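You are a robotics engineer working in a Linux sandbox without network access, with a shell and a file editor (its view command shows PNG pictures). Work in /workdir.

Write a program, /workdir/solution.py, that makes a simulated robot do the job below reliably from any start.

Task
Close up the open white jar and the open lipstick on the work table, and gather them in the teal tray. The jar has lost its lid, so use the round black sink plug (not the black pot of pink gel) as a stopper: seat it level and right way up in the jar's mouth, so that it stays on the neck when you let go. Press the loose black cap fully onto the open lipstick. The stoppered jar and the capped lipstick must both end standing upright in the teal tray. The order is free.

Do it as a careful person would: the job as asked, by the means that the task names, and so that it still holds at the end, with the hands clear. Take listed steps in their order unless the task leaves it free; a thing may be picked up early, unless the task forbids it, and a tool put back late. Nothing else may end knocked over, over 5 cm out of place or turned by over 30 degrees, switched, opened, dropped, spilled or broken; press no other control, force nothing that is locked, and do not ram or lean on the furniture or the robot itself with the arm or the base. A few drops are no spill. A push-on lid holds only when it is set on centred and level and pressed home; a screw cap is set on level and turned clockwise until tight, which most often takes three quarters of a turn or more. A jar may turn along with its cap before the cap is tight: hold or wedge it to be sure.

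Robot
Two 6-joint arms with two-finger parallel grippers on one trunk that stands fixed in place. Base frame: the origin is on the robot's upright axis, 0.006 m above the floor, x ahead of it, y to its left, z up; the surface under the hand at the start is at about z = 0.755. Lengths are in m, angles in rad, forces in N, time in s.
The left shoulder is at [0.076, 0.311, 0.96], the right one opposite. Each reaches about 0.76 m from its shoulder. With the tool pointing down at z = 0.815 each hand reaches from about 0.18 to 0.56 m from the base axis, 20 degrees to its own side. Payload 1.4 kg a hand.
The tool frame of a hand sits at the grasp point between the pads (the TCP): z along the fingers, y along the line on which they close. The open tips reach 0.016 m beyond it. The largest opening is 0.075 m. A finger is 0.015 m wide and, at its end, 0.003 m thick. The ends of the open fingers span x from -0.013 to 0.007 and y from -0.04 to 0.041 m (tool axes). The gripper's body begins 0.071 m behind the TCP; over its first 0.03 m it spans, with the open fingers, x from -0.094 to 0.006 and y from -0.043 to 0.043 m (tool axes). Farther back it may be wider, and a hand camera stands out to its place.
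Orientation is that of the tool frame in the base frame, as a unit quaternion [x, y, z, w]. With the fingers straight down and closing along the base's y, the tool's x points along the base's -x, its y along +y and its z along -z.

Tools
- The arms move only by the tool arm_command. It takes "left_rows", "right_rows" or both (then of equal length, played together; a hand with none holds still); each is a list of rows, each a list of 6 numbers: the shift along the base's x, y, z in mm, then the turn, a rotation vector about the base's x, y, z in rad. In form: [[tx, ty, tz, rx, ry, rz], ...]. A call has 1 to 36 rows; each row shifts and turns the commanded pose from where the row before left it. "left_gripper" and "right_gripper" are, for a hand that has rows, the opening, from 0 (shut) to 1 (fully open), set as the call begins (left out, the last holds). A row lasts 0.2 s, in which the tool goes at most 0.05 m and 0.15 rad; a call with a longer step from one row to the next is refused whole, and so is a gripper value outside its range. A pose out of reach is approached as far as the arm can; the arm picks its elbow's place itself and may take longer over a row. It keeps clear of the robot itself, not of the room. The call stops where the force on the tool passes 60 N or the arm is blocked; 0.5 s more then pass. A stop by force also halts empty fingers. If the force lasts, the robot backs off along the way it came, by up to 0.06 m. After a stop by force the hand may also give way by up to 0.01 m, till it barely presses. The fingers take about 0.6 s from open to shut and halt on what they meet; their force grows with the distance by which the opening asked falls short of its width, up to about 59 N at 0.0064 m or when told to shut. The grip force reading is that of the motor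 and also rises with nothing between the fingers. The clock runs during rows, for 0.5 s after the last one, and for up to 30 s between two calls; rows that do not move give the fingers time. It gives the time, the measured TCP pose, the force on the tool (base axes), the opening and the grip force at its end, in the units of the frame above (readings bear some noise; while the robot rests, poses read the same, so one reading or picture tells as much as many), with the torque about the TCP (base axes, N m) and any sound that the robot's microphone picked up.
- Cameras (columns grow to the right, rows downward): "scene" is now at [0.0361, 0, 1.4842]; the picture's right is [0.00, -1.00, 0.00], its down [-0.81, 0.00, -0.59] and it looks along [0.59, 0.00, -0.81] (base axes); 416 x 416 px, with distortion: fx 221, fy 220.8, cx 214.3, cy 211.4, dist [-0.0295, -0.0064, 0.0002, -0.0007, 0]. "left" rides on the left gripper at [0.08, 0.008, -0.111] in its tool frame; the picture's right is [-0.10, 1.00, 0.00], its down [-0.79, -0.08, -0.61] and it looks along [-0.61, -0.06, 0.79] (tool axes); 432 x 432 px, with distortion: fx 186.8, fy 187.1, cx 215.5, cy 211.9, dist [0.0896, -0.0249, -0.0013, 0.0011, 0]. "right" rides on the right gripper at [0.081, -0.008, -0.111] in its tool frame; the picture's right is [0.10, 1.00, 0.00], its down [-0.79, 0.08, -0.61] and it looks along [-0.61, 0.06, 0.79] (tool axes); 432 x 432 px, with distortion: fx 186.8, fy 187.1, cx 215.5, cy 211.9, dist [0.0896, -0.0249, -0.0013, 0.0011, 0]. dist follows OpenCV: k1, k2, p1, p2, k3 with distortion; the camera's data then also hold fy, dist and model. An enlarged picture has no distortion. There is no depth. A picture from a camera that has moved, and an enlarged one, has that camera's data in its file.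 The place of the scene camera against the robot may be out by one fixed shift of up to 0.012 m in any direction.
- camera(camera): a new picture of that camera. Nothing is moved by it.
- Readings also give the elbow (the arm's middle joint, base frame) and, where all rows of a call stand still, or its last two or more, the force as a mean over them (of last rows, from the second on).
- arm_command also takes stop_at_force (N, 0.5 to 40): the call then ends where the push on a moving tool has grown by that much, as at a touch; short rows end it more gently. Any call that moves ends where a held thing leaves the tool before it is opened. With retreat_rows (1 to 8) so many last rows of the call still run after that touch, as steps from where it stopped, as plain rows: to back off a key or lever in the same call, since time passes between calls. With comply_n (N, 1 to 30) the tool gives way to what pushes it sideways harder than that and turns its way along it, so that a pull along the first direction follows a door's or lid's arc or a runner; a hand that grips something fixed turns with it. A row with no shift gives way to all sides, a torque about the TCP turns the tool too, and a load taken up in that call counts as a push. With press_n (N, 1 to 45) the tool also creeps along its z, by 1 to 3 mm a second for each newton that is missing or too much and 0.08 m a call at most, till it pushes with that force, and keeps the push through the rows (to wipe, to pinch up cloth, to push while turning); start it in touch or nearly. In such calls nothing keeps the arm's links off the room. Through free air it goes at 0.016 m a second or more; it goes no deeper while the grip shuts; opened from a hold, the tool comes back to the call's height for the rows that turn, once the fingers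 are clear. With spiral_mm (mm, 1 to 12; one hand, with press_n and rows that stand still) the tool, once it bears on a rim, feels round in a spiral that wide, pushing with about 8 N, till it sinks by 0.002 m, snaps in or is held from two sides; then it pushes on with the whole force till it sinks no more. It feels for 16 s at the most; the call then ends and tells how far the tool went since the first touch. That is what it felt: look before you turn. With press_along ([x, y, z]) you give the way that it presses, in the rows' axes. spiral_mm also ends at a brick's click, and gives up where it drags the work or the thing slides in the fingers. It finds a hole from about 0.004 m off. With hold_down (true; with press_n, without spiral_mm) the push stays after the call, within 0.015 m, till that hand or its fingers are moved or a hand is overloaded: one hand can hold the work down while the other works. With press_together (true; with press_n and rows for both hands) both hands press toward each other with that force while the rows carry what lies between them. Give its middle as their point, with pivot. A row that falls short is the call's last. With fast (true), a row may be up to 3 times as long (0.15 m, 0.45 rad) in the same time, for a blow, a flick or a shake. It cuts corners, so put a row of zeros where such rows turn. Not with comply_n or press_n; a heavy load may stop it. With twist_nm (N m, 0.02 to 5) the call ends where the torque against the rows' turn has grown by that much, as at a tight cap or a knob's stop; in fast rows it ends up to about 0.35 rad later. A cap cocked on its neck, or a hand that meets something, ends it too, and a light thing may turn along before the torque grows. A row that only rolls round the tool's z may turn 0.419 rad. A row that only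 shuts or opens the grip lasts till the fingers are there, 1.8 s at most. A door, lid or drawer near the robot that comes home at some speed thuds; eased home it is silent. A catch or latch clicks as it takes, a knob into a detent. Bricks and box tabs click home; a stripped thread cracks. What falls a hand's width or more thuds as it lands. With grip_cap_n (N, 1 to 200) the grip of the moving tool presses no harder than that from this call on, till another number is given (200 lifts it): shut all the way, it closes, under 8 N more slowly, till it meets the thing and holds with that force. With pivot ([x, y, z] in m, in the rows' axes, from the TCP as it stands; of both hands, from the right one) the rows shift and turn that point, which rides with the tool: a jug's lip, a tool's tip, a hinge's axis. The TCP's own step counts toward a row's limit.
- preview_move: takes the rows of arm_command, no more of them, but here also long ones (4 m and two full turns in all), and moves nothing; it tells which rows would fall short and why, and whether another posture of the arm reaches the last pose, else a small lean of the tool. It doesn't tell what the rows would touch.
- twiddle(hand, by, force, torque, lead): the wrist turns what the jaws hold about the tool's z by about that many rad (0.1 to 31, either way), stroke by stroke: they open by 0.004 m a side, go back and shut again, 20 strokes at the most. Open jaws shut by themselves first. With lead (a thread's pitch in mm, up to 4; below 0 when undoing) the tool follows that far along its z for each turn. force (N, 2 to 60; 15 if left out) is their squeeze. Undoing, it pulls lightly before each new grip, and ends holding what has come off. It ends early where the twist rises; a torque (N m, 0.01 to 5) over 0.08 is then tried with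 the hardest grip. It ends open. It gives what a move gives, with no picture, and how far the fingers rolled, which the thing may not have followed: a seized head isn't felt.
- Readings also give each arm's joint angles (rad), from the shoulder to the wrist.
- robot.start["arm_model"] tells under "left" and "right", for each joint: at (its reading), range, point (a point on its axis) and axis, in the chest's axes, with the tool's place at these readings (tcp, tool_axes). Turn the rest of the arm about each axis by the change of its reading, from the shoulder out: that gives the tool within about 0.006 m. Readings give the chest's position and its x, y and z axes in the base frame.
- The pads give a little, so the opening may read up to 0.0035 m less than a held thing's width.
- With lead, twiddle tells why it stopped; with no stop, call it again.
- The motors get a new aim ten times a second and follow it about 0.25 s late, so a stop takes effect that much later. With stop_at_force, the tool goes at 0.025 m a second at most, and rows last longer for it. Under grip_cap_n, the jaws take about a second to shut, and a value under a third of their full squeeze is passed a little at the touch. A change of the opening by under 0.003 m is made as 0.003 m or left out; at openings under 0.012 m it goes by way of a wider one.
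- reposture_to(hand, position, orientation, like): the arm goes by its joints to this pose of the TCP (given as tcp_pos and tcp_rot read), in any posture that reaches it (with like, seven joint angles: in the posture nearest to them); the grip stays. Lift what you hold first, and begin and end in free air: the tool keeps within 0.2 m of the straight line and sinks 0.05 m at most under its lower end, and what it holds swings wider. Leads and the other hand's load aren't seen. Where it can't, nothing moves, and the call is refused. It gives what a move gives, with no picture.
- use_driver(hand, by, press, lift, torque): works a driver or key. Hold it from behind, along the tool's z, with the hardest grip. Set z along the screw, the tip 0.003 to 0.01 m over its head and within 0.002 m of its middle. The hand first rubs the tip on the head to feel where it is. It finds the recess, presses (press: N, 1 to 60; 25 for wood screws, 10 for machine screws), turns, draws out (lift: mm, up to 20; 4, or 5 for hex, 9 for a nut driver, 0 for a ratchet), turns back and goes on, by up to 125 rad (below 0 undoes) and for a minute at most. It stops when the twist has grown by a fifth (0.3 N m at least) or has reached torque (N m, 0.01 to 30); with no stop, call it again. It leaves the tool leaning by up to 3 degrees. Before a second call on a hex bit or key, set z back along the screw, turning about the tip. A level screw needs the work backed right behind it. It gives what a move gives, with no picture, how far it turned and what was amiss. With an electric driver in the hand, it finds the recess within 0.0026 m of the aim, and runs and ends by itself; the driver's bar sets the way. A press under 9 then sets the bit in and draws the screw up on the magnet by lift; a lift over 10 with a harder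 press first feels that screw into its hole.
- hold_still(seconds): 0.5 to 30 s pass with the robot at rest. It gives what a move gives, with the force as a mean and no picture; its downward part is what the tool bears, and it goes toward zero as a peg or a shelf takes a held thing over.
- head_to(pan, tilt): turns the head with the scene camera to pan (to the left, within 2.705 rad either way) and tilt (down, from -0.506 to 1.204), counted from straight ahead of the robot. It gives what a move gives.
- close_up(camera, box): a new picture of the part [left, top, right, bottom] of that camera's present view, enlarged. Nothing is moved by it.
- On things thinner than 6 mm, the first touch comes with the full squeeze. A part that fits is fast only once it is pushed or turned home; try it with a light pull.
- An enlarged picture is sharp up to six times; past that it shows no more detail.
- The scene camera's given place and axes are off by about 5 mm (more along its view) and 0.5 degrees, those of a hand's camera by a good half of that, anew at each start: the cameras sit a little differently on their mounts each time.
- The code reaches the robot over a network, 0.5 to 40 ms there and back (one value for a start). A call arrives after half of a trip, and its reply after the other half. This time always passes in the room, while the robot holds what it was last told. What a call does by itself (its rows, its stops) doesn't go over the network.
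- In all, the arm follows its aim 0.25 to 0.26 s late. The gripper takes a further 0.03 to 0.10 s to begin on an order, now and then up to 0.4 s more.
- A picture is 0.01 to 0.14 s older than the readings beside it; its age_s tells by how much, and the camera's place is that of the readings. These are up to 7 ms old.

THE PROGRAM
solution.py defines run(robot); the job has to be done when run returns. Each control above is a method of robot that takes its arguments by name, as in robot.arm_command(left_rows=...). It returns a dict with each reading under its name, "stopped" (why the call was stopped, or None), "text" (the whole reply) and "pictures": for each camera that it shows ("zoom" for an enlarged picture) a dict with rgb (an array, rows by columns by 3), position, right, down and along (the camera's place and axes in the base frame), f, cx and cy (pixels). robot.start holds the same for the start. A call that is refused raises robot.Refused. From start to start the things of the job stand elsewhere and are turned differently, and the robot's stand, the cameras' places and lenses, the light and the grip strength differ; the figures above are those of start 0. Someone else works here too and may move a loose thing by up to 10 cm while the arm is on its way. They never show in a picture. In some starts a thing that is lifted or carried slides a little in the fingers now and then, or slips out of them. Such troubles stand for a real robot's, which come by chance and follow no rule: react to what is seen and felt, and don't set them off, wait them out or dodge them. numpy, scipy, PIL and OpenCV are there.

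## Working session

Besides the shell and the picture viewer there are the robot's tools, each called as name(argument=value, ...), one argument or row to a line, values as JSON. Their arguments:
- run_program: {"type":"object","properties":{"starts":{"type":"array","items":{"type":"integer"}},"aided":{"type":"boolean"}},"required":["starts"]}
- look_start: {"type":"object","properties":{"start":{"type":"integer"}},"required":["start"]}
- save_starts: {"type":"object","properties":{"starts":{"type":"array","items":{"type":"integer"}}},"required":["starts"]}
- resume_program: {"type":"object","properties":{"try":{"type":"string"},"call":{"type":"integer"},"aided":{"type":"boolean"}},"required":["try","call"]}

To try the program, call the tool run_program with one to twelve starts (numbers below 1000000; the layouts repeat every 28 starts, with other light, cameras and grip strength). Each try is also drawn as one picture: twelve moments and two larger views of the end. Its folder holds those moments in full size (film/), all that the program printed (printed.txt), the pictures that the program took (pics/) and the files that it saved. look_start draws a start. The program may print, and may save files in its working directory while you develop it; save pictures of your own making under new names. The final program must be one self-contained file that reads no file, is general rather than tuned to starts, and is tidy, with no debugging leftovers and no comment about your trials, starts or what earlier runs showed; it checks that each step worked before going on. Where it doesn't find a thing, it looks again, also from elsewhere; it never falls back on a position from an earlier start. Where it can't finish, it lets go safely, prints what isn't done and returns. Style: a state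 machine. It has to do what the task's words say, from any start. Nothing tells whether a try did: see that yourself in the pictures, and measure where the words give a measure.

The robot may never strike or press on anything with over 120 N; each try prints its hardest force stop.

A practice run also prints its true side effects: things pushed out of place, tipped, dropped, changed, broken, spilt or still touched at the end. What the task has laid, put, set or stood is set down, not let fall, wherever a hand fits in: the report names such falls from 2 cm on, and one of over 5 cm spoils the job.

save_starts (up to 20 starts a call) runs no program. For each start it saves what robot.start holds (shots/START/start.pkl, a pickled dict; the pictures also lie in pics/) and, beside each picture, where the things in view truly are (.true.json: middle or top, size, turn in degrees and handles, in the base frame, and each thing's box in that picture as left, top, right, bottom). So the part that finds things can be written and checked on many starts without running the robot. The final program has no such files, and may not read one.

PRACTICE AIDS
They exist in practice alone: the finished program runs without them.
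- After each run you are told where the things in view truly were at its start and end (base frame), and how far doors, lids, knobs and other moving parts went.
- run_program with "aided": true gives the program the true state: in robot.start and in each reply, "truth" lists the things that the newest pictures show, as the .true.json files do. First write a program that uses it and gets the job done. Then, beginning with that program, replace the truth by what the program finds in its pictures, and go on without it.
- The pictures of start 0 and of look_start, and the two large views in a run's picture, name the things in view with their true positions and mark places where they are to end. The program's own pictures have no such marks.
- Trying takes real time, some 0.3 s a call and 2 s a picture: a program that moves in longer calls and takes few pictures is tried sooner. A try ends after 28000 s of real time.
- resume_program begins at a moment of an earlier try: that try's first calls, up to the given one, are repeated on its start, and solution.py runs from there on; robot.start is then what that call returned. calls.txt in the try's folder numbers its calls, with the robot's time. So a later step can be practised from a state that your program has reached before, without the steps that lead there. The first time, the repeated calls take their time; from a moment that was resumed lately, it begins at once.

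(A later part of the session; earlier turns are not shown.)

run_program(
  starts=[1000,1001,1002,1003,1004,1005,1006,1007,1008,1009],
  aided=false,
)

```text
start 1000: the program ran to its end; ended at 222 s after 324 calls; force stops 0; side effects: none; picture: runs/038_start1000/film.png
truly, at the start (base frame, m): lipstick middle [0.504, 0.071, 0.802], turned -115.0 degrees; nail remover jar middle [0.483, -0.018, 0.809], turned -52.0 degrees; teal sorting tray top [0.373, 0.001, 0.773], turned 88.0 degrees; plug middle [0.383, -0.203, 0.783], turned 58.0 degrees; sorting tray middle [0.373, 0.001, 0.779], turned 88.0 degrees; settled polish bottle middle [0.589, -0.136, 0.806], turned -92.0 degrees; settled polish bottle middle [0.587, -0.186, 0.806], turned -92.0 degrees; settled polish bottle middle [0.591, -0.087, 0.806], turned -92.0 degrees; badge blank middle [0.595, -0.247, 0.773], turned -92.0 degrees; filled resin mould middle [0.604, 0.003, 0.776], turned 96.0 degrees; lipstick cap middle [0.449, 0.178, 0.791], turned 88.0 degrees; badge blank middle [0.593, -0.322, 0.773], turned -92.0 degrees; painted tip bar middle [0.595, 0.354, 0.778], turned 82.0 degrees; remover tin lid middle [0.687, -0.17, 0.794], turned to -0.0 degrees (shut 0.0, open 105.0); used tip bar middle [0.587, 0.124, 0.778], turned 94.0 degrees; polish remover tin middle [0.688, -0.17, 0.779], turned -92.0 degrees
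truly, at the end (base frame, m): lipstick middle [0.376, 0.043, 0.806], turned -121.0 degrees; nail remover jar middle [0.376, -0.025, 0.813], turned -42.0 degrees; teal sorting tray top [0.374, 0.0, 0.773], turned 88.0 degrees; plug middle [0.376, -0.025, 0.867], turned 87.0 degrees
truly, parts that move: remover tin lid turns from 0 (shut) to 105 (open) degrees: -0 at the start, -0 to -0 on the way, -0 at the end; electric nail file switch slides from 0 (shut) to 12 (open) mm: 0 at the start, 0 to 0 on the way, 0 at the end
done

start 1001: the program ran to its end; ended at 211 s after 300 calls; force stops 0; side effects: none; picture: runs/038_start1001/film.png
truly, at the start (base frame, m): lipstick middle [0.407, 0.295, 0.788], turned -179.0 degrees; nail remover jar middle [0.514, -0.073, 0.795], turned 160.0 degrees; teal sorting tray top [0.357, 0.102, 0.758], turned 130.0 degrees; plug middle [0.395, -0.111, 0.768], turned 129.0 degrees; sorting tray middle [0.357, 0.102, 0.765], turned 130.0 degrees; settled polish bottle middle [0.596, -0.055, 0.792], turned -85.0 degrees; settled polish bottle middle [0.592, -0.005, 0.792], turned -85.0 degrees; settled polish bottle middle [0.6, -0.105, 0.792], turned -85.0 degrees; lipstick cap middle [0.421, 0.242, 0.777], turned 95.0 degrees; painted tip bar middle [0.546, 0.432, 0.764], turned 89.0 degrees; badge blank middle [0.615, -0.164, 0.759], turned -85.0 degrees; filled resin mould middle [0.595, 0.085, 0.762], turned 103.0 degrees; painted tip bar middle [0.591, 0.436, 0.764], turned 92.0 degrees; bare tip bar middle [0.555, 0.318, 0.764], turned 95.0 degrees; badge blank middle [0.621, -0.239, 0.759], turned -85.0 degrees
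truly, at the end (base frame, m): lipstick middle [0.331, 0.134, 0.792], turned 146.0 degrees; nail remover jar middle [0.374, 0.083, 0.799], turned -160.0 degrees; teal sorting tray top [0.357, 0.102, 0.758], turned 130.0 degrees; plug middle [0.374, 0.082, 0.852], turned 154.0 degrees; lipstick cap middle [0.331, 0.134, 0.811], turned 53.0 degrees; painted tip bar middle [0.546, 0.432, 0.764], turned 89.0 degrees; bare tip bar middle [0.555, 0.318, 0.764], turned 95.0 degrees; painted tip bar middle [0.591, 0.436, 0.764], turned 92.0 degrees
truly, parts that move: electric nail file switch slides from 0 (shut) to 12 (open) mm: 0 at the start, 0 to 0 on the way, 0 at the end; remover tin lid turns from 0 (shut) to 105 (open) degrees: -0 at the start, -0 to -0 on the way, -0 at the end
done

start 1002: the program ran to its end; ended at 218 s after 329 calls; force stops 0; side effects: none; picture: runs/038_start1002/film.png
truly, at the start (base frame, m): lipstick middle [0.487, 0.112, 0.802], turned -93.0 degrees; nail remover jar middle [0.464, -0.044, 0.809], turned -26.0 degrees; teal sorting tray top [0.341, 0.011, 0.772], turned -110.0 degrees; plug middle [0.414, -0.24, 0.782], turned -90.0 degrees; sorting tray middle [0.341, 0.011, 0.779], turned -110.0 degrees; settled polish bottle middle [0.567, -0.115, 0.806], turned -95.0 degrees; settled polish bottle middle [0.563, -0.165, 0.806], turned -95.0 degrees; settled polish bottle middle [0.559, -0.215, 0.806], turned -95.0 degrees; filled resin mould middle [0.585, -0.027, 0.776], turned 93.0 degrees; lipstick cap middle [0.439, 0.156, 0.791], turned 85.0 degrees; used tip bar middle [0.574, 0.095, 0.778], turned 91.0 degrees; badge blank middle [0.558, -0.35, 0.773], turned -95.0 degrees; remover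 tin lid middle [0.659, -0.203, 0.793], turned to -0.0 degrees (shut 0.0, open 105.0); electric nail file switch middle [0.669, -0.054, 0.797], slid to 0.0 (shut 0.0, open 0.012); polish remover tin middle [0.66, -0.203, 0.779], turned -95.0 degrees; used tip bar middle [0.619, 0.091, 0.778], turned 94.0 degrees
truly, at the end (base frame, m): lipstick middle [0.357, 0.053, 0.806], turned -125.0 degrees; nail remover jar middle [0.333, -0.013, 0.813], turned 2.0 degrees; teal sorting tray top [0.341, 0.011, 0.772], turned -110.0 degrees; plug middle [0.333, -0.014, 0.866], turned -50.0 degrees; silver ring middle [0.544, -0.525, 0.773], turned 85.0 degrees; badge blank middle [0.552, -0.425, 0.773], turned -95.0 degrees; silver bangle middle [0.538, -0.6, 0.775], turned 85.0 degrees; badge blank middle [0.558, -0.35, 0.773], turned -95.0 degrees; painted tip bar middle [0.593, 0.324, 0.778], turned 79.0 degrees; steel cuff middle [0.532, -0.674, 0.779], turned 85.0 degrees; badge blank middle [0.564, -0.276, 0.773], turned -95.0 degrees
truly, parts that move: remover tin lid turns from 0 (shut) to 105 (open) degrees: -0 at the start, -0 to -0 on the way, -0 at the end; electric nail file switch slides from 0 (shut) to 12 (open) mm: 0 at the start, 0 to 0 on the way, 0 at the end
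done

start 1003: the program ran to its end; ended at 260 s after 441 calls; force stops 0; side effects: none; picture: runs/038_start1003/film.png
truly, at the start (base frame, m): lipstick middle [0.4, 0.121, 0.785], turned -83.0 degrees; nail remover jar middle [0.399, -0.148, 0.792], turned -7.0 degrees; teal sorting tray top [0.366, -0.021, 0.755], turned -8.0 degrees; plug middle [0.339, -0.24, 0.765], turned -87.0 degrees; sorting tray middle [0.366, -0.021, 0.762], turned -8.0 degrees; settled polish bottle middle [0.594, -0.124, 0.789], turned -91.0 degrees; settled polish bottle middle [0.593, -0.174, 0.789], turned -91.0 degrees; settled polish bottle middle [0.593, -0.224, 0.789], turned -91.0 degrees; painted tip bar middle [0.59, 0.316, 0.761], turned 83.0 degrees; lipstick cap middle [0.447, 0.138, 0.774], turned 89.0 degrees; filled resin mould middle [0.605, -0.034, 0.759], turned 97.0 degrees; painted tip bar middle [0.635, 0.315, 0.761], turned 86.0 degrees; bare tip bar middle [0.588, 0.201, 0.761], turned 89.0 degrees; used tip bar middle [0.587, 0.086, 0.761], turned 95.0 degrees
truly, at the end (base frame, m): lipstick middle [0.325, -0.016, 0.789], turned -144.0 degrees; nail remover jar middle [0.394, -0.022, 0.796], turned 35.0 degrees; teal sorting tray top [0.366, -0.021, 0.755], turned -8.0 degrees; plug middle [0.394, -0.023, 0.849], turned -35.0 degrees; badge blank middle [0.6, -0.434, 0.756], turned -91.0 degrees
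truly, parts that move: electric nail file switch slides from 0 (shut) to 12 (open) mm: 0 at the start, 0 to 0 on the way, 0 at the end; remover tin lid turns from 0 (shut) to 105 (open) degrees: -0 at the start, -0 to -0 on the way, -0 at the end
approach: the jar is not where it was
done

start 1004: the program ran to its end; ended at 209 s after 293 calls; force stops 0; side effects: none; picture: runs/038_start1004/film.png
truly, at the start (base frame, m): lipstick middle [0.46, 0.201, 0.791], turned 149.0 degrees; nail remover jar middle [0.481, 0.005, 0.798], turned 110.0 degrees; teal sorting tray top [0.317, 0.061, 0.762], turned 158.0 degrees; plug middle [0.354, -0.154, 0.772], turned -21.0 degrees; sorting tray middle [0.317, 0.061, 0.768], turned 158.0 degrees; settled polish bottle middle [0.557, -0.017, 0.795], turned -85.0 degrees; settled polish bottle middle [0.561, -0.067, 0.795], turned -85.0 degrees; settled polish bottle middle [0.565, -0.117, 0.795], turned -85.0 degrees; lipstick cap middle [0.385, 0.229, 0.78], turned 95.0 degrees; painted tip bar middle [0.509, 0.42, 0.767], turned 89.0 degrees; filled resin mould middle [0.559, 0.073, 0.765], turned 103.0 degrees; badge blank middle [0.58, -0.176, 0.762], turned -85.0 degrees; painted tip bar middle [0.554, 0.424, 0.767], turned 92.0 degrees; bare tip bar middle [0.519, 0.306, 0.767], turned 95.0 degrees; used tip bar middle [0.529, 0.191, 0.767], turned 101.0 degrees; badge blank middle [0.587, -0.251, 0.762], turned -85.0 degrees
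truly, at the end (base frame, m): lipstick middle [0.278, 0.077, 0.795], turned 126.0 degrees; nail remover jar middle [0.343, 0.05, 0.802], turned 73.0 degrees; teal sorting tray top [0.317, 0.061, 0.762], turned 158.0 degrees; plug middle [0.341, 0.049, 0.856], turned 2.0 degrees; painted tip bar middle [0.509, 0.42, 0.767], turned 89.0 degrees; painted tip bar middle [0.554, 0.424, 0.767], turned 92.0 degrees; bare tip bar middle [0.519, 0.306, 0.767], turned 95.0 degrees; lipstick cap middle [0.278, 0.077, 0.815], turned 39.0 degrees; bare tip bar middle [0.564, 0.309, 0.767], turned 98.0 degrees; gel pot middle [0.611, 0.459, 0.769], turned 95.0 degrees
truly, parts that move: electric nail file switch slides from 0 (shut) to 12 (open) mm: 0 at the start, 0 to 0 on the way, 0 at the end; remover tin lid turns from 0 (shut) to 105 (open) degrees: -0 at the start, -0 to -0 on the way, -0 at the end
done

start 1005: the program ran to its end; ended at 230 s after 344 calls; force stops 0; side effects: none; picture: runs/038_start1005/film.png
truly, at the start (base frame, m): lipstick middle [0.44, 0.139, 0.787], turned 2.0 degrees; nail remover jar middle [0.506, -0.12, 0.794], turned 112.0 degrees; teal sorting tray top [0.367, -0.05, 0.758], turned -92.0 degrees; plug middle [0.445, -0.227, 0.768], turned 95.0 degrees; sorting tray middle [0.367, -0.05, 0.764], turned -92.0 degrees; lipstick cap middle [0.485, 0.105, 0.776], turned 84.0 degrees; settled polish bottle middle [0.608, -0.168, 0.791], turned -96.0 degrees; settled polish bottle middle [0.603, -0.218, 0.791], turned -96.0 degrees; used tip bar middle [0.619, 0.041, 0.763], turned 90.0 degrees; bare tip bar middle [0.63, 0.156, 0.763], turned 84.0 degrees; settled polish bottle middle [0.598, -0.268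, 0.791], turned -96.0 degrees; filled resin mould middle [0.627, -0.08, 0.761], turned 92.0 degrees; used tip bar middle [0.664, 0.037, 0.763], turned 93.0 degrees; painted tip bar middle [0.642, 0.27, 0.763], turned 78.0 degrees; bare tip bar middle [0.675, 0.151, 0.763], turned 87.0 degrees; badge blank middle [0.602, -0.329, 0.758], turned -96.0 degrees
truly, at the end (base frame, m): lipstick middle [0.369, -0.008, 0.791], turned -47.0 degrees; nail remover jar middle [0.368, -0.074, 0.798], turned 146.0 degrees; teal sorting tray top [0.368, -0.05, 0.758], turned -92.0 degrees; plug middle [0.367, -0.076, 0.852], turned 124.0 degrees; badge blank middle [0.587, -0.478, 0.758], turned -96.0 degrees; silver ring middle [0.576, -0.577, 0.758], turned 84.0 degrees; badge blank middle [0.594, -0.403, 0.758], turned -96.0 degrees
truly, parts that move: electric nail file switch slides from 0 (shut) to 12 (open) mm: 0 at the start, 0 to 0 on the way, 0 at the end; remover tin lid turns from 0 (shut) to 105 (open) degrees: -0 at the start, -0 to -0 on the way, -0 at the end
done

start 1006: the program ran to its end; ended at 227 s after 317 calls; force stops 0; side effects: none; picture: runs/038_start1006/film.png
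truly, at the start (base frame, m): lipstick middle [0.405, 0.26, 0.79], turned 95.0 degrees; nail remover jar middle [0.518, 0.025, 0.797], turned -175.0 degrees; teal sorting tray top [0.378, 0.044, 0.761], turned 119.0 degrees; plug middle [0.389, -0.096, 0.771], turned 167.0 degrees; sorting tray middle [0.378, 0.044, 0.767], turned 119.0 degrees; lipstick cap middle [0.426, 0.207, 0.779], turned 94.0 degrees; settled polish bottle middle [0.591, -0.043, 0.794], turned -86.0 degrees; settled polish bottle middle [0.595, -0.093, 0.794], turned -86.0 degrees; settled polish bottle middle [0.598, -0.143, 0.794], turned -86.0 degrees; filled resin mould middle [0.596, 0.048, 0.764], turned 102.0 degrees; painted tip bar middle [0.554, 0.396, 0.766], turned 88.0 degrees; used tip bar middle [0.569, 0.166, 0.766], turned 100.0 degrees; painted tip bar middle [0.599, 0.398, 0.766], turned 91.0 degrees; badge blank middle [0.611, -0.202, 0.761], turned -86.0 degrees; bare tip bar middle [0.562, 0.281, 0.766], turned 94.0 degrees
truly, at the end (base frame, m): lipstick middle [0.358, 0.08, 0.794], turned 57.0 degrees; nail remover jar middle [0.391, 0.02, 0.801], turned -161.0 degrees; teal sorting tray top [0.378, 0.044, 0.761], turned 119.0 degrees; plug middle [0.391, 0.018, 0.855], turned -164.0 degrees; painted tip bar middle [0.554, 0.396, 0.766], turned 88.0 degrees; painted tip bar middle [0.599, 0.398, 0.766], turned 91.0 degrees; bare tip bar middle [0.562, 0.281, 0.766], turned 94.0 degrees; lipstick cap middle [0.358, 0.08, 0.814], turned 58.0 degrees
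truly, parts that move: electric nail file switch slides from 0 (shut) to 12 (open) mm: 0 at the start, 0 to 0 on the way, 0 at the end; remover tin lid turns from 0 (shut) to 105 (open) degrees: -0 at the start, -0 to -0 on the way, -0 at the end
approach: the jar has been moved
done

start 1007: the program ran to its end; ended at 243 s after 404 calls; force stops 0; side effects: none; picture: runs/038_start1007/film.png
truly, at the start (base frame, m): lipstick middle [0.566, 0.194, 0.789], turned 87.0 degrees; nail remover jar middle [0.517, -0.052, 0.796], turned 80.0 degrees; teal sorting tray top [0.371, 0.026, 0.76], turned -90.0 degrees; plug middle [0.45, -0.26, 0.77], turned 70.0 degrees; sorting tray middle [0.371, 0.026, 0.766], turned -90.0 degrees; settled polish bottle middle [0.617, -0.144, 0.793], turned -94.0 degrees; lipstick cap middle [0.483, 0.124, 0.778], turned 86.0 degrees; settled polish bottle middle [0.614, -0.194, 0.793], turned -94.0 degrees; settled polish bottle middle [0.611, -0.244, 0.793], turned -94.0 degrees; filled resin mould middle [0.633, -0.055, 0.763], turned 94.0 degrees; used tip bar middle [0.62, 0.066, 0.765], turned 92.0 degrees
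truly, at the end (base frame, m): lipstick middle [0.372, 0.069, 0.793], turned 68.0 degrees; nail remover jar middle [0.372, 0.001, 0.8], turned 93.0 degrees; teal sorting tray top [0.371, 0.026, 0.76], turned -90.0 degrees; plug middle [0.372, 0.001, 0.854], turned 100.0 degrees
truly, parts that move: electric nail file switch slides from 0 (shut) to 12 (open) mm: 0 at the start, 0 to 0 on the way, 0 at the end; remover tin lid turns from 0 (shut) to 105 (open) degrees: -0 at the start, -0 to -0 on the way, -0 at the end
done

start 1008: the program ran to its end; ended at 216 s after 325 calls; force stops 0; side effects: none; picture: runs/038_start1008/film.png
truly, at the start (base frame, m): lipstick middle [0.433, 0.224, 0.787], turned 86.0 degrees; nail remover jar middle [0.5, -0.078, 0.794], turned 0.0 degrees; teal sorting tray top [0.369, 0.025, 0.758], turned 73.0 degrees; plug middle [0.409, -0.215, 0.768], turned -96.0 degrees; sorting tray middle [0.369, 0.025, 0.764], turned 73.0 degrees; settled polish bottle middle [0.565, -0.151, 0.791], turned -95.0 degrees; settled polish bottle middle [0.569, -0.101, 0.791], turned -95.0 degrees; settled polish bottle middle [0.561, -0.2, 0.791], turned -95.0 degrees; lipstick cap middle [0.44, 0.17, 0.776], turned 85.0 degrees; filled resin mould middle [0.586, -0.012, 0.761], turned 93.0 degrees; painted tip bar middle [0.594, 0.339, 0.763], turned 79.0 degrees
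truly, at the end (base frame, m): lipstick middle [0.387, 0.063, 0.791], turned 59.0 degrees; nail remover jar middle [0.363, 0.001, 0.798], turned 7.0 degrees; teal sorting tray top [0.369, 0.025, 0.758], turned 73.0 degrees; plug middle [0.362, 0.0, 0.852], turned -67.0 degrees; silver ring middle [0.547, -0.51, 0.758], turned 85.0 degrees; badge blank middle [0.555, -0.411, 0.758], turned -95.0 degrees; silver bangle middle [0.541, -0.585, 0.76], turned 85.0 degrees
truly, parts that move: electric nail file switch slides from 0 (shut) to 12 (open) mm: 0 at the start, 0 to 0 on the way, 0 at the end; remover tin lid turns from 0 (shut) to 105 (open) degrees: -0 at the start, -0 to -0 on the way, -0 at the end
done

start 1009: the program ran to its end; ended at 264 s after 514 calls; force stops 0; side effects: none; picture: runs/038_start1009/film.png
truly, at the start (base frame, m): lipstick middle [0.478, 0.034, 0.788], turned 129.0 degrees; nail remover jar middle [0.481, -0.127, 0.795], turned 6.0 degrees; teal sorting tray top [0.324, -0.007, 0.758], turned -132.0 degrees; plug middle [0.304, -0.162, 0.768], turned -119.0 degrees; sorting tray middle [0.324, -0.007, 0.765], turned -132.0 degrees; settled polish bottle middle [0.539, -0.17, 0.792], turned -97.0 degrees; settled polish bottle middle [0.534, -0.219, 0.792], turned -97.0 degrees; settled polish bottle middle [0.545, -0.12, 0.792], turned -97.0 degrees; filled resin mould middle [0.566, -0.032, 0.762], turned 91.0 degrees; badge blank middle [0.528, -0.355, 0.759], turned -97.0 degrees; lipstick cap middle [0.427, 0.156, 0.777], turned 83.0 degrees; remover tin lid middle [0.634, -0.211, 0.779], turned to -0.0 degrees (shut 0.0, open 105.0); polish remover tin middle [0.635, -0.211, 0.765],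 turned -97.0 degrees; electric nail file switch middle [0.649, -0.062, 0.783], slid to 0.0 (shut 0.0, open 0.012); used tip bar middle [0.56, 0.09, 0.764], turned 89.0 degrees; painted tip bar middle [0.587, 0.318, 0.764], turned 77.0 degrees
truly, at the end (base frame, m): lipstick middle [0.295, -0.037, 0.792], turned 121.0 degrees; nail remover jar middle [0.341, 0.014, 0.799], turned 67.0 degrees; teal sorting tray top [0.324, -0.006, 0.758], turned -132.0 degrees; plug middle [0.34, 0.014, 0.852], turned -101.0 degrees; silver ring middle [0.508, -0.529, 0.759], turned 83.0 degrees; badge blank middle [0.519, -0.429, 0.759], turned -97.0 degrees; silver bangle middle [0.499, -0.603, 0.761], turned 83.0 degrees; badge blank middle [0.528, -0.355, 0.759], turned -97.0 degrees; steel cuff middle [0.49, -0.678, 0.765], turned 83.0 degrees; badge blank middle [0.537, -0.28, 0.759], turned -97.0 degrees; settled polish bottle middle [0.534, -0.219, 0.792], turned -97.0 degrees
truly, parts that move: remover tin lid turns from 0 (shut) to 105 (open) degrees: -0 at the start, -0 to -0 on the way, -0 at the end; electric nail file switch slides from 0 (shut) to 12 (open) mm: 0 at the start, 0 to 0 on the way, 0 at the end
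done
```

```bash
cd /workdir && ls runs/038_start1000 runs/038_start1000/film; ls runs/038_start1000/pics | tail -12; tail -8 runs/038_start1000/calls.txt | cut -c1-200; grep -il snap runs/038_start1000/* 2>/dev/null
```

```text
runs/038_start1000:
calls.txt
film
film.png
pics
printed.txt
solution.py

runs/038_start1000/film:
00_0s.png
01_12s.png
02_33s.png
03_49s.png
04_65s.png
05_83s.png
06_95s.png
07_112s.png
08_133s.png
09_159s.png
10_190s.png
11_222s.png
342_zoom.json
342_zoom.png
344_zoom.json
344_zoom.png
351_zoom.json
351_zoom.png
352_zoom.json
352_zoom.png
353_zoom.json
353_zoom.png
354_zoom.json
354_zoom.png
317 215.3 s arm_command
318 217.2 s arm_command
319 217.9 s arm_command
320 221.8 s arm_command
321 221.8 s close_up
322 222.0 s close_up
323 222.0 s close_up
324 222.1 s close_up
runs/038_start1000/solution.py
```

View /workdir/runs/038_start1000/film.png

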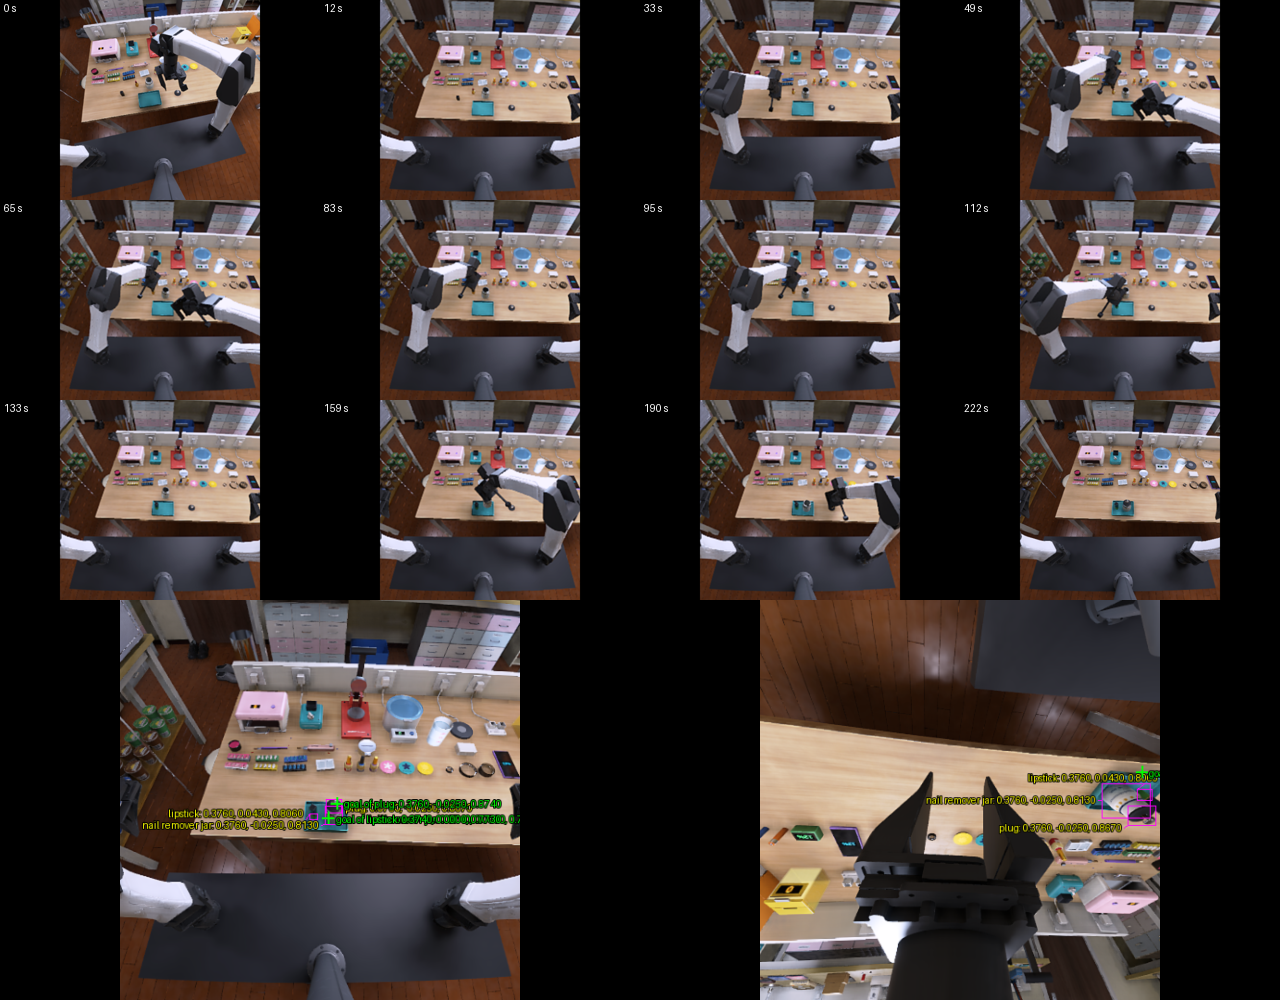

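```bash
cd /workdir && cat > dev/ends.py <<'EOF'
import sys,glob,cv2,numpy as np
tiles=[]
for d in sorted(glob.glob('runs/%s_start*'%sys.argv[1])):
    fs=sorted(glob.glob(d+'/pics/*_zoom.png'),key=lambda f:int(f.split('/')[-1].split('_')[0]))
    a=cv2.resize(cv2.imread(fs[-4]),(260,260)); b=cv2.resize(cv2.imread(fs[-1]),(260,260))
    t=np.hstack([a,b]); t=np.uint8(255*(t/255.)**0.75)
    cv2.putText(t,d.split('start')[1],(4,18),0,0.6,(0,255,255),2); tiles.append(t)
while len(tiles)%3: tiles.append(tiles[0]*0)
cv2.imwrite('/tmp/ends_%s.png'%sys.argv[1],np.vstack([np.hstack(tiles[i:i+3]) for i in range(0,len(tiles),3)]))
EOF
python3 dev/ends.py 038
```

```text
(no output)
```

View /tmp/ends_038.png

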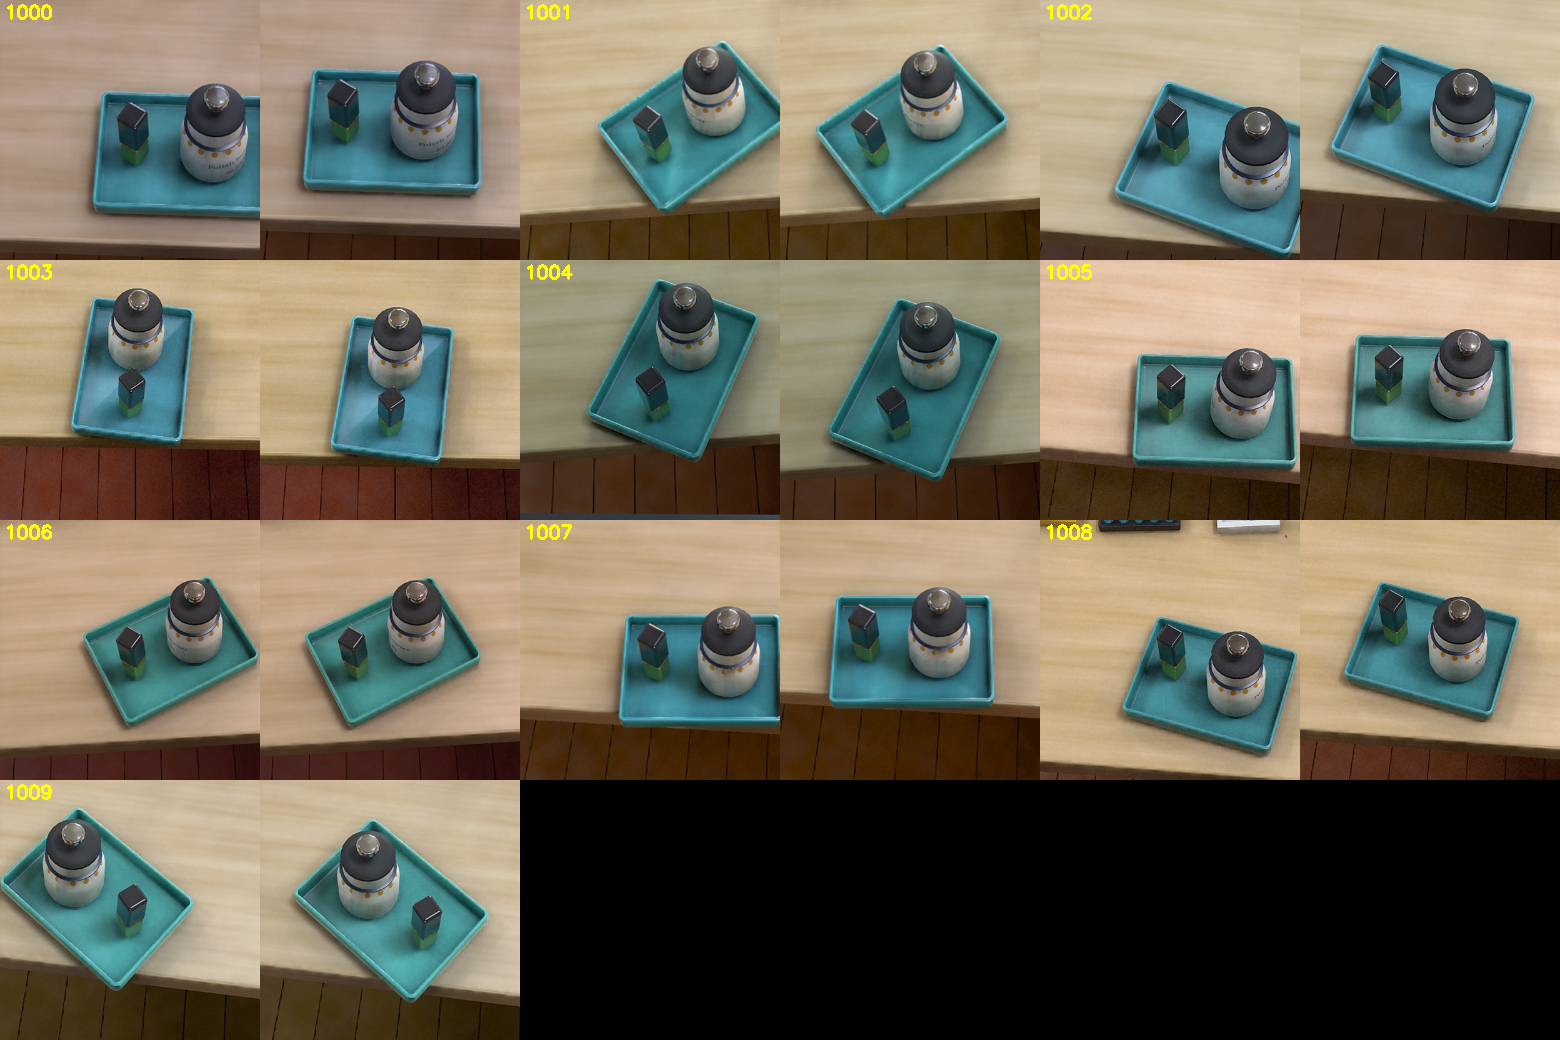

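run_program(
  starts=[1010,1011,1012,1013,1014,1015,1016,1017,1018],
  aided=false,
)

```text
start 1010: the program ran to its end; ended at 387 s after 369 calls; force stops 0; side effects: remover jar tipped; nail remover jar was let fall 5 cm into its place; picture: runs/039_start1010/film.png
truly, at the start (base frame, m): lipstick middle [0.36, 0.157, 0.784], turned -19.0 degrees; nail remover jar middle [0.485, -0.045, 0.791], turned -9.0 degrees; teal sorting tray top [0.35, 0.028, 0.754], turned 6.0 degrees; plug middle [0.38, -0.12, 0.764], turned -36.0 degrees; lipstick cap middle [0.416, 0.192, 0.773], turned 97.0 degrees; sorting tray middle [0.35, 0.028, 0.761], turned 6.0 degrees; settled polish bottle middle [0.603, -0.097, 0.788], turned -83.0 degrees; settled polish bottle middle [0.596, -0.048, 0.788], turned -83.0 degrees; settled polish bottle middle [0.609, -0.147, 0.788], turned -83.0 degrees; used tip bar middle [0.561, 0.16, 0.76], turned 103.0 degrees; bare tip bar middle [0.547, 0.274, 0.76], turned 97.0 degrees; badge blank middle [0.626, -0.205, 0.755], turned -83.0 degrees; filled resin mould middle [0.595, 0.043, 0.758], turned 105.0 degrees; used tip bar middle [0.606, 0.165, 0.76], turned 106.0 degrees; bare tip bar middle [0.592, 0.279, 0.76], turned 100.0 degrees; badge blank middle [0.635, -0.28, 0.755], turned -83.0 degrees
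truly, at the end (base frame, m): lipstick middle [0.31, 0.02, 0.788], turned -59.0 degrees; nail remover jar middle [0.531, -0.113, 0.779], turned 32.0 degrees; teal sorting tray top [0.351, 0.027, 0.754], turned 6.0 degrees; plug middle [0.38, -0.12, 0.764], turned -36.0 degrees; painted tip bar middle [0.533, 0.388, 0.76], turned 91.0 degrees; painted tip bar middle [0.577, 0.393, 0.76], turned 94.0 degrees
truly, parts that move: remover tin lid turns from 0 (shut) to 105 (open) degrees: -0 at the start, -0 to -0 on the way, -0 at the end; electric nail file switch slides from 0 (shut) to 12 (open) mm: 0 at the start, 0 to 0 on the way, 0 at the end
carry: the jar slipped out of the fingers
approach: the jar is not where it was
approach: the jar is not where it was
approach: the jar is not where it was
approach: the jar is not where it was
approach: the jar is not where it was
approach: the jar is not where it was
approach: the jar is not where it was
approach: the jar is not where it was
approach: the jar is not where it was
approach: the jar is not where it was
approach: the jar is not where it was
not done: the jar is not upright in the tray
not done: the plug is not seated on the jar

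start 1011: the program ran to its end; ended at 356 s after 489 calls; force stops 0; side effects: none; picture: runs/039_start1011/film.png
truly, at the start (base frame, m): lipstick middle [0.507, 0.194, 0.799], turned 12.0 degrees; nail remover jar middle [0.524, -0.029, 0.806], turned 176.0 degrees; teal sorting tray top [0.383, 0.081, 0.769], turned -61.0 degrees; plug middle [0.486, -0.111, 0.779], turned 3.0 degrees; sorting tray middle [0.383, 0.081, 0.776], turned -61.0 degrees; lipstick cap middle [0.438, 0.23, 0.788], turned 96.0 degrees; painted tip bar middle [0.558, 0.425, 0.775], turned 90.0 degrees; settled polish bottle middle [0.622, -0.061, 0.803], turned -84.0 degrees; settled polish bottle middle [0.616, -0.011, 0.803], turned -84.0 degrees; painted tip bar middle [0.602, 0.43, 0.775], turned 93.0 degrees; settled polish bottle middle [0.627, -0.111, 0.803], turned -84.0 degrees; bare tip bar middle [0.57, 0.31, 0.775], turned 96.0 degrees
truly, at the end (base frame, m): lipstick middle [0.362, 0.118, 0.803], turned 59.0 degrees; nail remover jar middle [0.401, 0.055, 0.81], turned -165.0 degrees; teal sorting tray top [0.384, 0.081, 0.769], turned -61.0 degrees; plug middle [0.401, 0.055, 0.863], turned 18.0 degrees; painted tip bar middle [0.558, 0.425, 0.775], turned 90.0 degrees; lipstick cap middle [0.362, 0.118, 0.822], turned 59.0 degrees; painted tip bar middle [0.602, 0.43, 0.775], turned 93.0 degrees; bare tip bar middle [0.57, 0.31, 0.775], turned 96.0 degrees
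truly, parts that move: electric nail file switch slides from 0 (shut) to 12 (open) mm: 0 at the start, 0 to 0 on the way, 0 at the end; remover tin lid turns from 0 (shut) to 105 (open) degrees: -0 at the start, -0 to -0 on the way, -0 at the end
thread_cap: no clear side view of the cap
thread_cap: no clear side view of the cap
done

start 1012: the program ran to its end; ended at 209 s after 317 calls; force stops 0; side effects: none; picture: runs/039_start1012/film.png
truly, at the start (base frame, m): lipstick middle [0.511, 0.036, 0.789], turned -112.0 degrees; nail remover jar middle [0.467, -0.081, 0.796], turned -160.0 degrees; teal sorting tray top [0.31, -0.053, 0.76], turned -80.0 degrees; plug middle [0.434, -0.185, 0.77], turned -45.0 degrees; lipstick cap middle [0.426, 0.149, 0.778], turned 85.0 degrees; sorting tray middle [0.31, -0.053, 0.766], turned -80.0 degrees; used tip bar middle [0.561, 0.086, 0.765], turned 91.0 degrees; bare tip bar middle [0.572, 0.2, 0.765], turned 85.0 degrees; settled polish bottle middle [0.542, -0.224, 0.793], turned -95.0 degrees; settled polish bottle middle [0.547, -0.174, 0.793], turned -95.0 degrees; used tip bar middle [0.606, 0.082, 0.765], turned 94.0 degrees; settled polish bottle middle [0.551, -0.124, 0.793], turned -95.0 degrees; filled resin mould middle [0.57, -0.036, 0.763], turned 93.0 degrees; bare tip bar middle [0.616, 0.196, 0.765], turned 88.0 degrees; badge blank middle [0.546, -0.284, 0.76], turned -95.0 degrees; painted tip bar middle [0.582, 0.315, 0.765], turned 79.0 degrees
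truly, at the end (base frame, m): lipstick middle [0.303, -0.013, 0.793], turned -139.0 degrees; nail remover jar middle [0.316, -0.078, 0.8], turned -152.0 degrees; teal sorting tray top [0.31, -0.053, 0.76], turned -80.0 degrees; plug middle [0.315, -0.078, 0.854], turned -20.0 degrees; silver ring middle [0.523, -0.533, 0.76], turned 85.0 degrees; badge blank middle [0.532, -0.434, 0.76], turned -95.0 degrees; silver bangle middle [0.516, -0.608, 0.762], turned 85.0 degrees; badge blank middle [0.539, -0.359, 0.76], turned -95.0 degrees; steel cuff middle [0.509, -0.683, 0.766], turned 85.0 degrees; badge blank middle [0.546, -0.284, 0.76], turned -95.0 degrees
truly, parts that move: remover tin lid turns from 0 (shut) to 105 (open) degrees: -0 at the start, -0 to -0 on the way, -0 at the end; electric nail file switch slides from 0 (shut) to 12 (open) mm: 0 at the start, 0 to 0 on the way, 0 at the end
done

start 1013: the program ran to its end; ended at 315 s after 500 calls; force stops 0; side effects: none; picture: runs/039_start1013/film.png
truly, at the start (base frame, m): lipstick middle [0.486, 0.23, 0.8], turned -11.0 degrees; nail remover jar middle [0.459, -0.088, 0.807], turned -173.0 degrees; teal sorting tray top [0.337, -0.005, 0.771], turned 62.0 degrees; plug middle [0.379, -0.26, 0.781], turned -22.0 degrees; sorting tray middle [0.337, -0.005, 0.777], turned 62.0 degrees; settled polish bottle middle [0.568, -0.111, 0.804], turned -95.0 degrees; settled polish bottle middle [0.563, -0.16, 0.804], turned -95.0 degrees; lipstick cap middle [0.442, 0.162, 0.789], turned 85.0 degrees; settled polish bottle middle [0.559, -0.21, 0.804], turned -95.0 degrees; filled resin mould middle [0.586, -0.022, 0.774], turned 93.0 degrees; badge blank middle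 [0.563, -0.271, 0.771], turned -95.0 degrees; used tip bar middle [0.577, 0.099, 0.776], turned 91.0 degrees; painted tip bar middle [0.598, 0.328, 0.776], turned 79.0 degrees; badge blank middle [0.556, -0.346, 0.771], turned -95.0 degrees
truly, at the end (base frame, m): lipstick middle [0.354, 0.031, 0.804], turned -50.0 degrees; nail remover jar middle [0.325, -0.029, 0.811], turned -159.0 degrees; teal sorting tray top [0.337, -0.005, 0.771], turned 62.0 degrees; plug middle [0.325, -0.029, 0.865], turned 41.0 degrees; silver ring middle [0.54, -0.52, 0.771], turned 85.0 degrees; badge blank middle [0.55, -0.42, 0.771], turned -95.0 degrees; silver bangle middle [0.534, -0.595, 0.773], turned 85.0 degrees; badge blank middle [0.556, -0.346, 0.771], turned -95.0 degrees; steel cuff middle [0.527, -0.669, 0.777], turned 85.0 degrees
truly, parts that move: electric nail file switch slides from 0 (shut) to 12 (open) mm: 0 at the start, 0 to 0 on the way, 0 at the end; remover tin lid turns from 0 (shut) to 105 (open) degrees: -0 at the start, -0 to -0 on the way, -0 at the end
set_down: the plug does not go down into its place
done

start 1014: the program ran to its end; ended at 211 s after 294 calls; force stops 0; side effects: none; picture: runs/039_start1014/film.png
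truly, at the start (base frame, m): lipstick middle [0.384, 0.107, 0.801], turned 134.0 degrees; nail remover jar middle [0.478, -0.063, 0.808], turned -66.0 degrees; teal sorting tray top [0.336, -0.026, 0.771], turned -95.0 degrees; plug middle [0.406, -0.201, 0.782], turned 78.0 degrees; lipstick cap middle [0.454, 0.159, 0.79], turned 83.0 degrees; sorting tray middle [0.336, -0.026, 0.778], turned -95.0 degrees; settled polish bottle middle [0.56, -0.217, 0.805], turned -97.0 degrees; used tip bar middle [0.588, 0.092, 0.777], turned 89.0 degrees; settled polish bottle middle [0.566, -0.167, 0.805], turned -97.0 degrees; settled polish bottle middle [0.572, -0.117, 0.805], turned -97.0 degrees; bare tip bar middle [0.601, 0.207, 0.777], turned 83.0 degrees; badge blank middle [0.563, -0.277, 0.772], turned -97.0 degrees; used tip bar middle [0.632, 0.087, 0.777], turned 92.0 degrees; filled resin mould middle [0.593, -0.029, 0.775], turned 91.0 degrees; bare tip bar middle [0.646, 0.201, 0.777], turned 86.0 degrees; badge blank middle [0.554, -0.352, 0.772], turned -97.0 degrees
truly, at the end (base frame, m): lipstick middle [0.339, 0.016, 0.805], turned 129.0 degrees; nail remover jar middle [0.336, -0.049, 0.812], turned -60.0 degrees; teal sorting tray top [0.336, -0.026, 0.771], turned -95.0 degrees; plug middle [0.336, -0.05, 0.866], turned 108.0 degrees; silver ring middle [0.533, -0.526, 0.772], turned 83.0 degrees; badge blank middle [0.545, -0.426, 0.772], turned -97.0 degrees; silver bangle middle [0.524, -0.6, 0.774], turned 83.0 degrees; badge blank middle [0.554, -0.352, 0.772], turned -97.0 degrees; steel cuff middle [0.516, -0.674, 0.778], turned 83.0 degrees
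truly, parts that move: remover tin lid turns from 0 (shut) to 105 (open) degrees: -0 at the start, -0 to -0 on the way, -0 at the end; electric nail file switch slides from 0 (shut) to 12 (open) mm: 0 at the start, 0 to 0 on the way, 0 at the end
done

start 1015: the program ran to its end; ended at 296 s after 422 calls; force stops 0; side effects: none; picture: runs/039_start1015/film.png
truly, at the start (base frame, m): lipstick middle [0.39, 0.167, 0.79], turned 145.0 degrees; nail remover jar middle [0.526, -0.107, 0.797], turned -90.0 degrees; teal sorting tray top [0.39, 0.007, 0.76], turned 96.0 degrees; plug middle [0.411, -0.204, 0.77], turned 16.0 degrees; sorting tray middle [0.39, 0.007, 0.767], turned 96.0 degrees; settled polish bottle middle [0.602, -0.123, 0.794], turned -86.0 degrees; settled polish bottle middle [0.598, -0.073, 0.794], turned -86.0 degrees; settled polish bottle middle [0.606, -0.173, 0.794], turned -86.0 degrees; painted tip bar middle [0.556, 0.365, 0.766], turned 88.0 degrees; lipstick cap middle [0.43, 0.175, 0.779], turned 94.0 degrees; filled resin mould middle [0.602, 0.017, 0.764], turned 102.0 degrees; badge blank middle [0.62, -0.232, 0.761], turned -86.0 degrees; painted tip bar middle [0.601, 0.368, 0.766], turned 91.0 degrees; bare tip bar middle [0.564, 0.25, 0.766], turned 94.0 degrees; badge blank middle [0.625, -0.307, 0.761], turned -86.0 degrees; used tip bar middle [0.573, 0.135, 0.766], turned 100.0 degrees
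truly, at the end (base frame, m): lipstick middle [0.392, 0.045, 0.794], turned 139.0 degrees; nail remover jar middle [0.394, -0.017, 0.801], turned -35.0 degrees; teal sorting tray top [0.39, 0.007, 0.76], turned 96.0 degrees; plug middle [0.394, -0.017, 0.854], turned 67.0 degrees; painted tip bar middle [0.556, 0.365, 0.766], turned 88.0 degrees
truly, parts that move: remover tin lid turns from 0 (shut) to 105 (open) degrees: -0 at the start, -0 to -0 on the way, -0 at the end; electric nail file switch slides from 0 (shut) to 12 (open) mm: 0 at the start, 0 to 0 on the way, 0 at the end
set_down: the jar does not go down into its place
done

start 1016: the program ran to its end; ended at 210 s after 312 calls; force stops 0; side effects: none; picture: runs/039_start1016/film.png
truly, at the start (base frame, m): lipstick middle [0.506, 0.049, 0.793], turned -146.0 degrees; nail remover jar middle [0.442, -0.135, 0.8], turned -35.0 degrees; teal sorting tray top [0.365, 0.027, 0.764], turned -72.0 degrees; plug middle [0.34, -0.158, 0.774], turned 179.0 degrees; sorting tray middle [0.365, 0.027, 0.77], turned -72.0 degrees; lipstick cap middle [0.461, 0.173, 0.782], turned 85.0 degrees; settled polish bottle middle [0.583, -0.149, 0.797], turned -95.0 degrees; settled polish bottle middle [0.578, -0.199, 0.797], turned -95.0 degrees; settled polish bottle middle [0.587, -0.1, 0.797], turned -95.0 degrees; used tip bar middle [0.596, 0.11, 0.769], turned 91.0 degrees; badge blank middle [0.583, -0.26, 0.764], turned -95.0 degrees; bare tip bar middle [0.606, 0.225, 0.769], turned 85.0 degrees; filled resin mould middle [0.605, -0.011, 0.767], turned 93.0 degrees; used tip bar middle [0.641, 0.106, 0.769], turned 94.0 degrees; badge blank middle [0.576, -0.335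, 0.764], turned -95.0 degrees; bare tip bar middle [0.651, 0.221, 0.769], turned 88.0 degrees
truly, at the end (base frame, m): lipstick middle [0.352, 0.068, 0.797], turned -132.0 degrees; nail remover jar middle [0.373, 0.004, 0.804], turned -17.0 degrees; teal sorting tray top [0.365, 0.027, 0.764], turned -72.0 degrees; plug middle [0.373, 0.004, 0.858], turned -164.0 degrees; silver ring middle [0.56, -0.509, 0.764], turned 85.0 degrees; badge blank middle [0.569, -0.409, 0.764], turned -95.0 degrees; silver bangle middle [0.554, -0.584, 0.766], turned 85.0 degrees; badge blank middle [0.576, -0.335, 0.764], turned -95.0 degrees; steel cuff middle [0.547, -0.658, 0.77], turned 85.0 degrees
truly, parts that move: remover tin lid turns from 0 (shut) to 105 (open) degrees: -0 at the start, -0 to -0 on the way, -0 at the end; electric nail file switch slides from 0 (shut) to 12 (open) mm: 0 at the start, 0 to 0 on the way, 0 at the end
done

start 1017: the program ran to its end; ended at 352 s after 475 calls; force stops 0; side effects: none; picture: runs/039_start1017/film.png
truly, at the start (base frame, m): lipstick middle [0.515, 0.175, 0.797], turned -178.0 degrees; nail remover jar middle [0.528, 0.018, 0.804], turned -158.0 degrees; teal sorting tray top [0.411, 0.026, 0.767], turned 89.0 degrees; plug middle [0.487, -0.151, 0.777], turned 147.0 degrees; sorting tray middle [0.411, 0.026, 0.774], turned 89.0 degrees; lipstick cap middle [0.455, 0.184, 0.786], turned 93.0 degrees; settled polish bottle middle [0.619, -0.067, 0.801], turned -87.0 degrees; settled polish bottle middle [0.622, -0.117, 0.801], turned -87.0 degrees; painted tip bar middle [0.585, 0.372, 0.773], turned 87.0 degrees; settled polish bottle middle [0.625, -0.167, 0.801], turned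 -87.0 degrees; filled resin mould middle [0.624, 0.023, 0.771], turned 101.0 degrees; used tip bar middle [0.597, 0.142, 0.773], turned 99.0 degrees
truly, at the end (base frame, m): lipstick middle [0.411, 0.068, 0.801], turned 119.0 degrees; nail remover jar middle [0.416, -0.002, 0.808], turned -162.0 degrees; teal sorting tray top [0.411, 0.026, 0.767], turned 89.0 degrees; plug middle [0.415, -0.002, 0.861], turned 145.0 degrees; painted tip bar middle [0.585, 0.372, 0.773], turned 87.0 degrees
truly, parts that move: electric nail file switch slides from 0 (shut) to 12 (open) mm: 0 at the start, 0 to 0 on the way, 0 at the end; remover tin lid turns from 0 (shut) to 105 (open) degrees: -0 at the start, -0 to -0 on the way, -0 at the end
set_down: the capped lipstick does not go down into its place
set_down: the tray is not where it was
done

start 1018: the program ran to its end; ended at 361 s after 665 calls; force stops 0; side effects: none; picture: runs/039_start1018/film.png
truly, at the start (base frame, m): lipstick middle [0.498, 0.168, 0.796], turned -41.0 degrees; nail remover jar middle [0.508, -0.102, 0.803], turned -97.0 degrees; teal sorting tray top [0.374, -0.019, 0.767], turned 124.0 degrees; plug middle [0.34, -0.168, 0.777], turned -127.0 degrees; sorting tray middle [0.374, -0.019, 0.773], turned 124.0 degrees; lipstick cap middle [0.458, 0.126, 0.785], turned 89.0 degrees; painted tip bar middle [0.599, 0.304, 0.772], turned 83.0 degrees; settled polish bottle middle [0.605, -0.136, 0.8], turned -91.0 degrees; settled polish bottle middle [0.604, -0.186, 0.8], turned -91.0 degrees; settled polish bottle middle [0.604, -0.236, 0.8], turned -91.0 degrees; filled resin mould middle [0.616, -0.046, 0.77], turned 97.0 degrees
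truly, at the end (base frame, m): lipstick middle [0.355, 0.012, 0.8], turned -40.0 degrees; nail remover jar middle [0.398, -0.04, 0.807], turned -62.0 degrees; teal sorting tray top [0.378, -0.02, 0.767], turned 124.0 degrees; plug middle [0.397, -0.042, 0.861], turned -78.0 degrees
truly, parts that move: electric nail file switch slides from 0 (shut) to 12 (open) mm: 0 at the start, 0 to 0 on the way, 0 at the end; remover tin lid turns from 0 (shut) to 105 (open) degrees: -0 at the start, -0 to -0 on the way, -0 at the end
approach: the plug is not where it was
done
```

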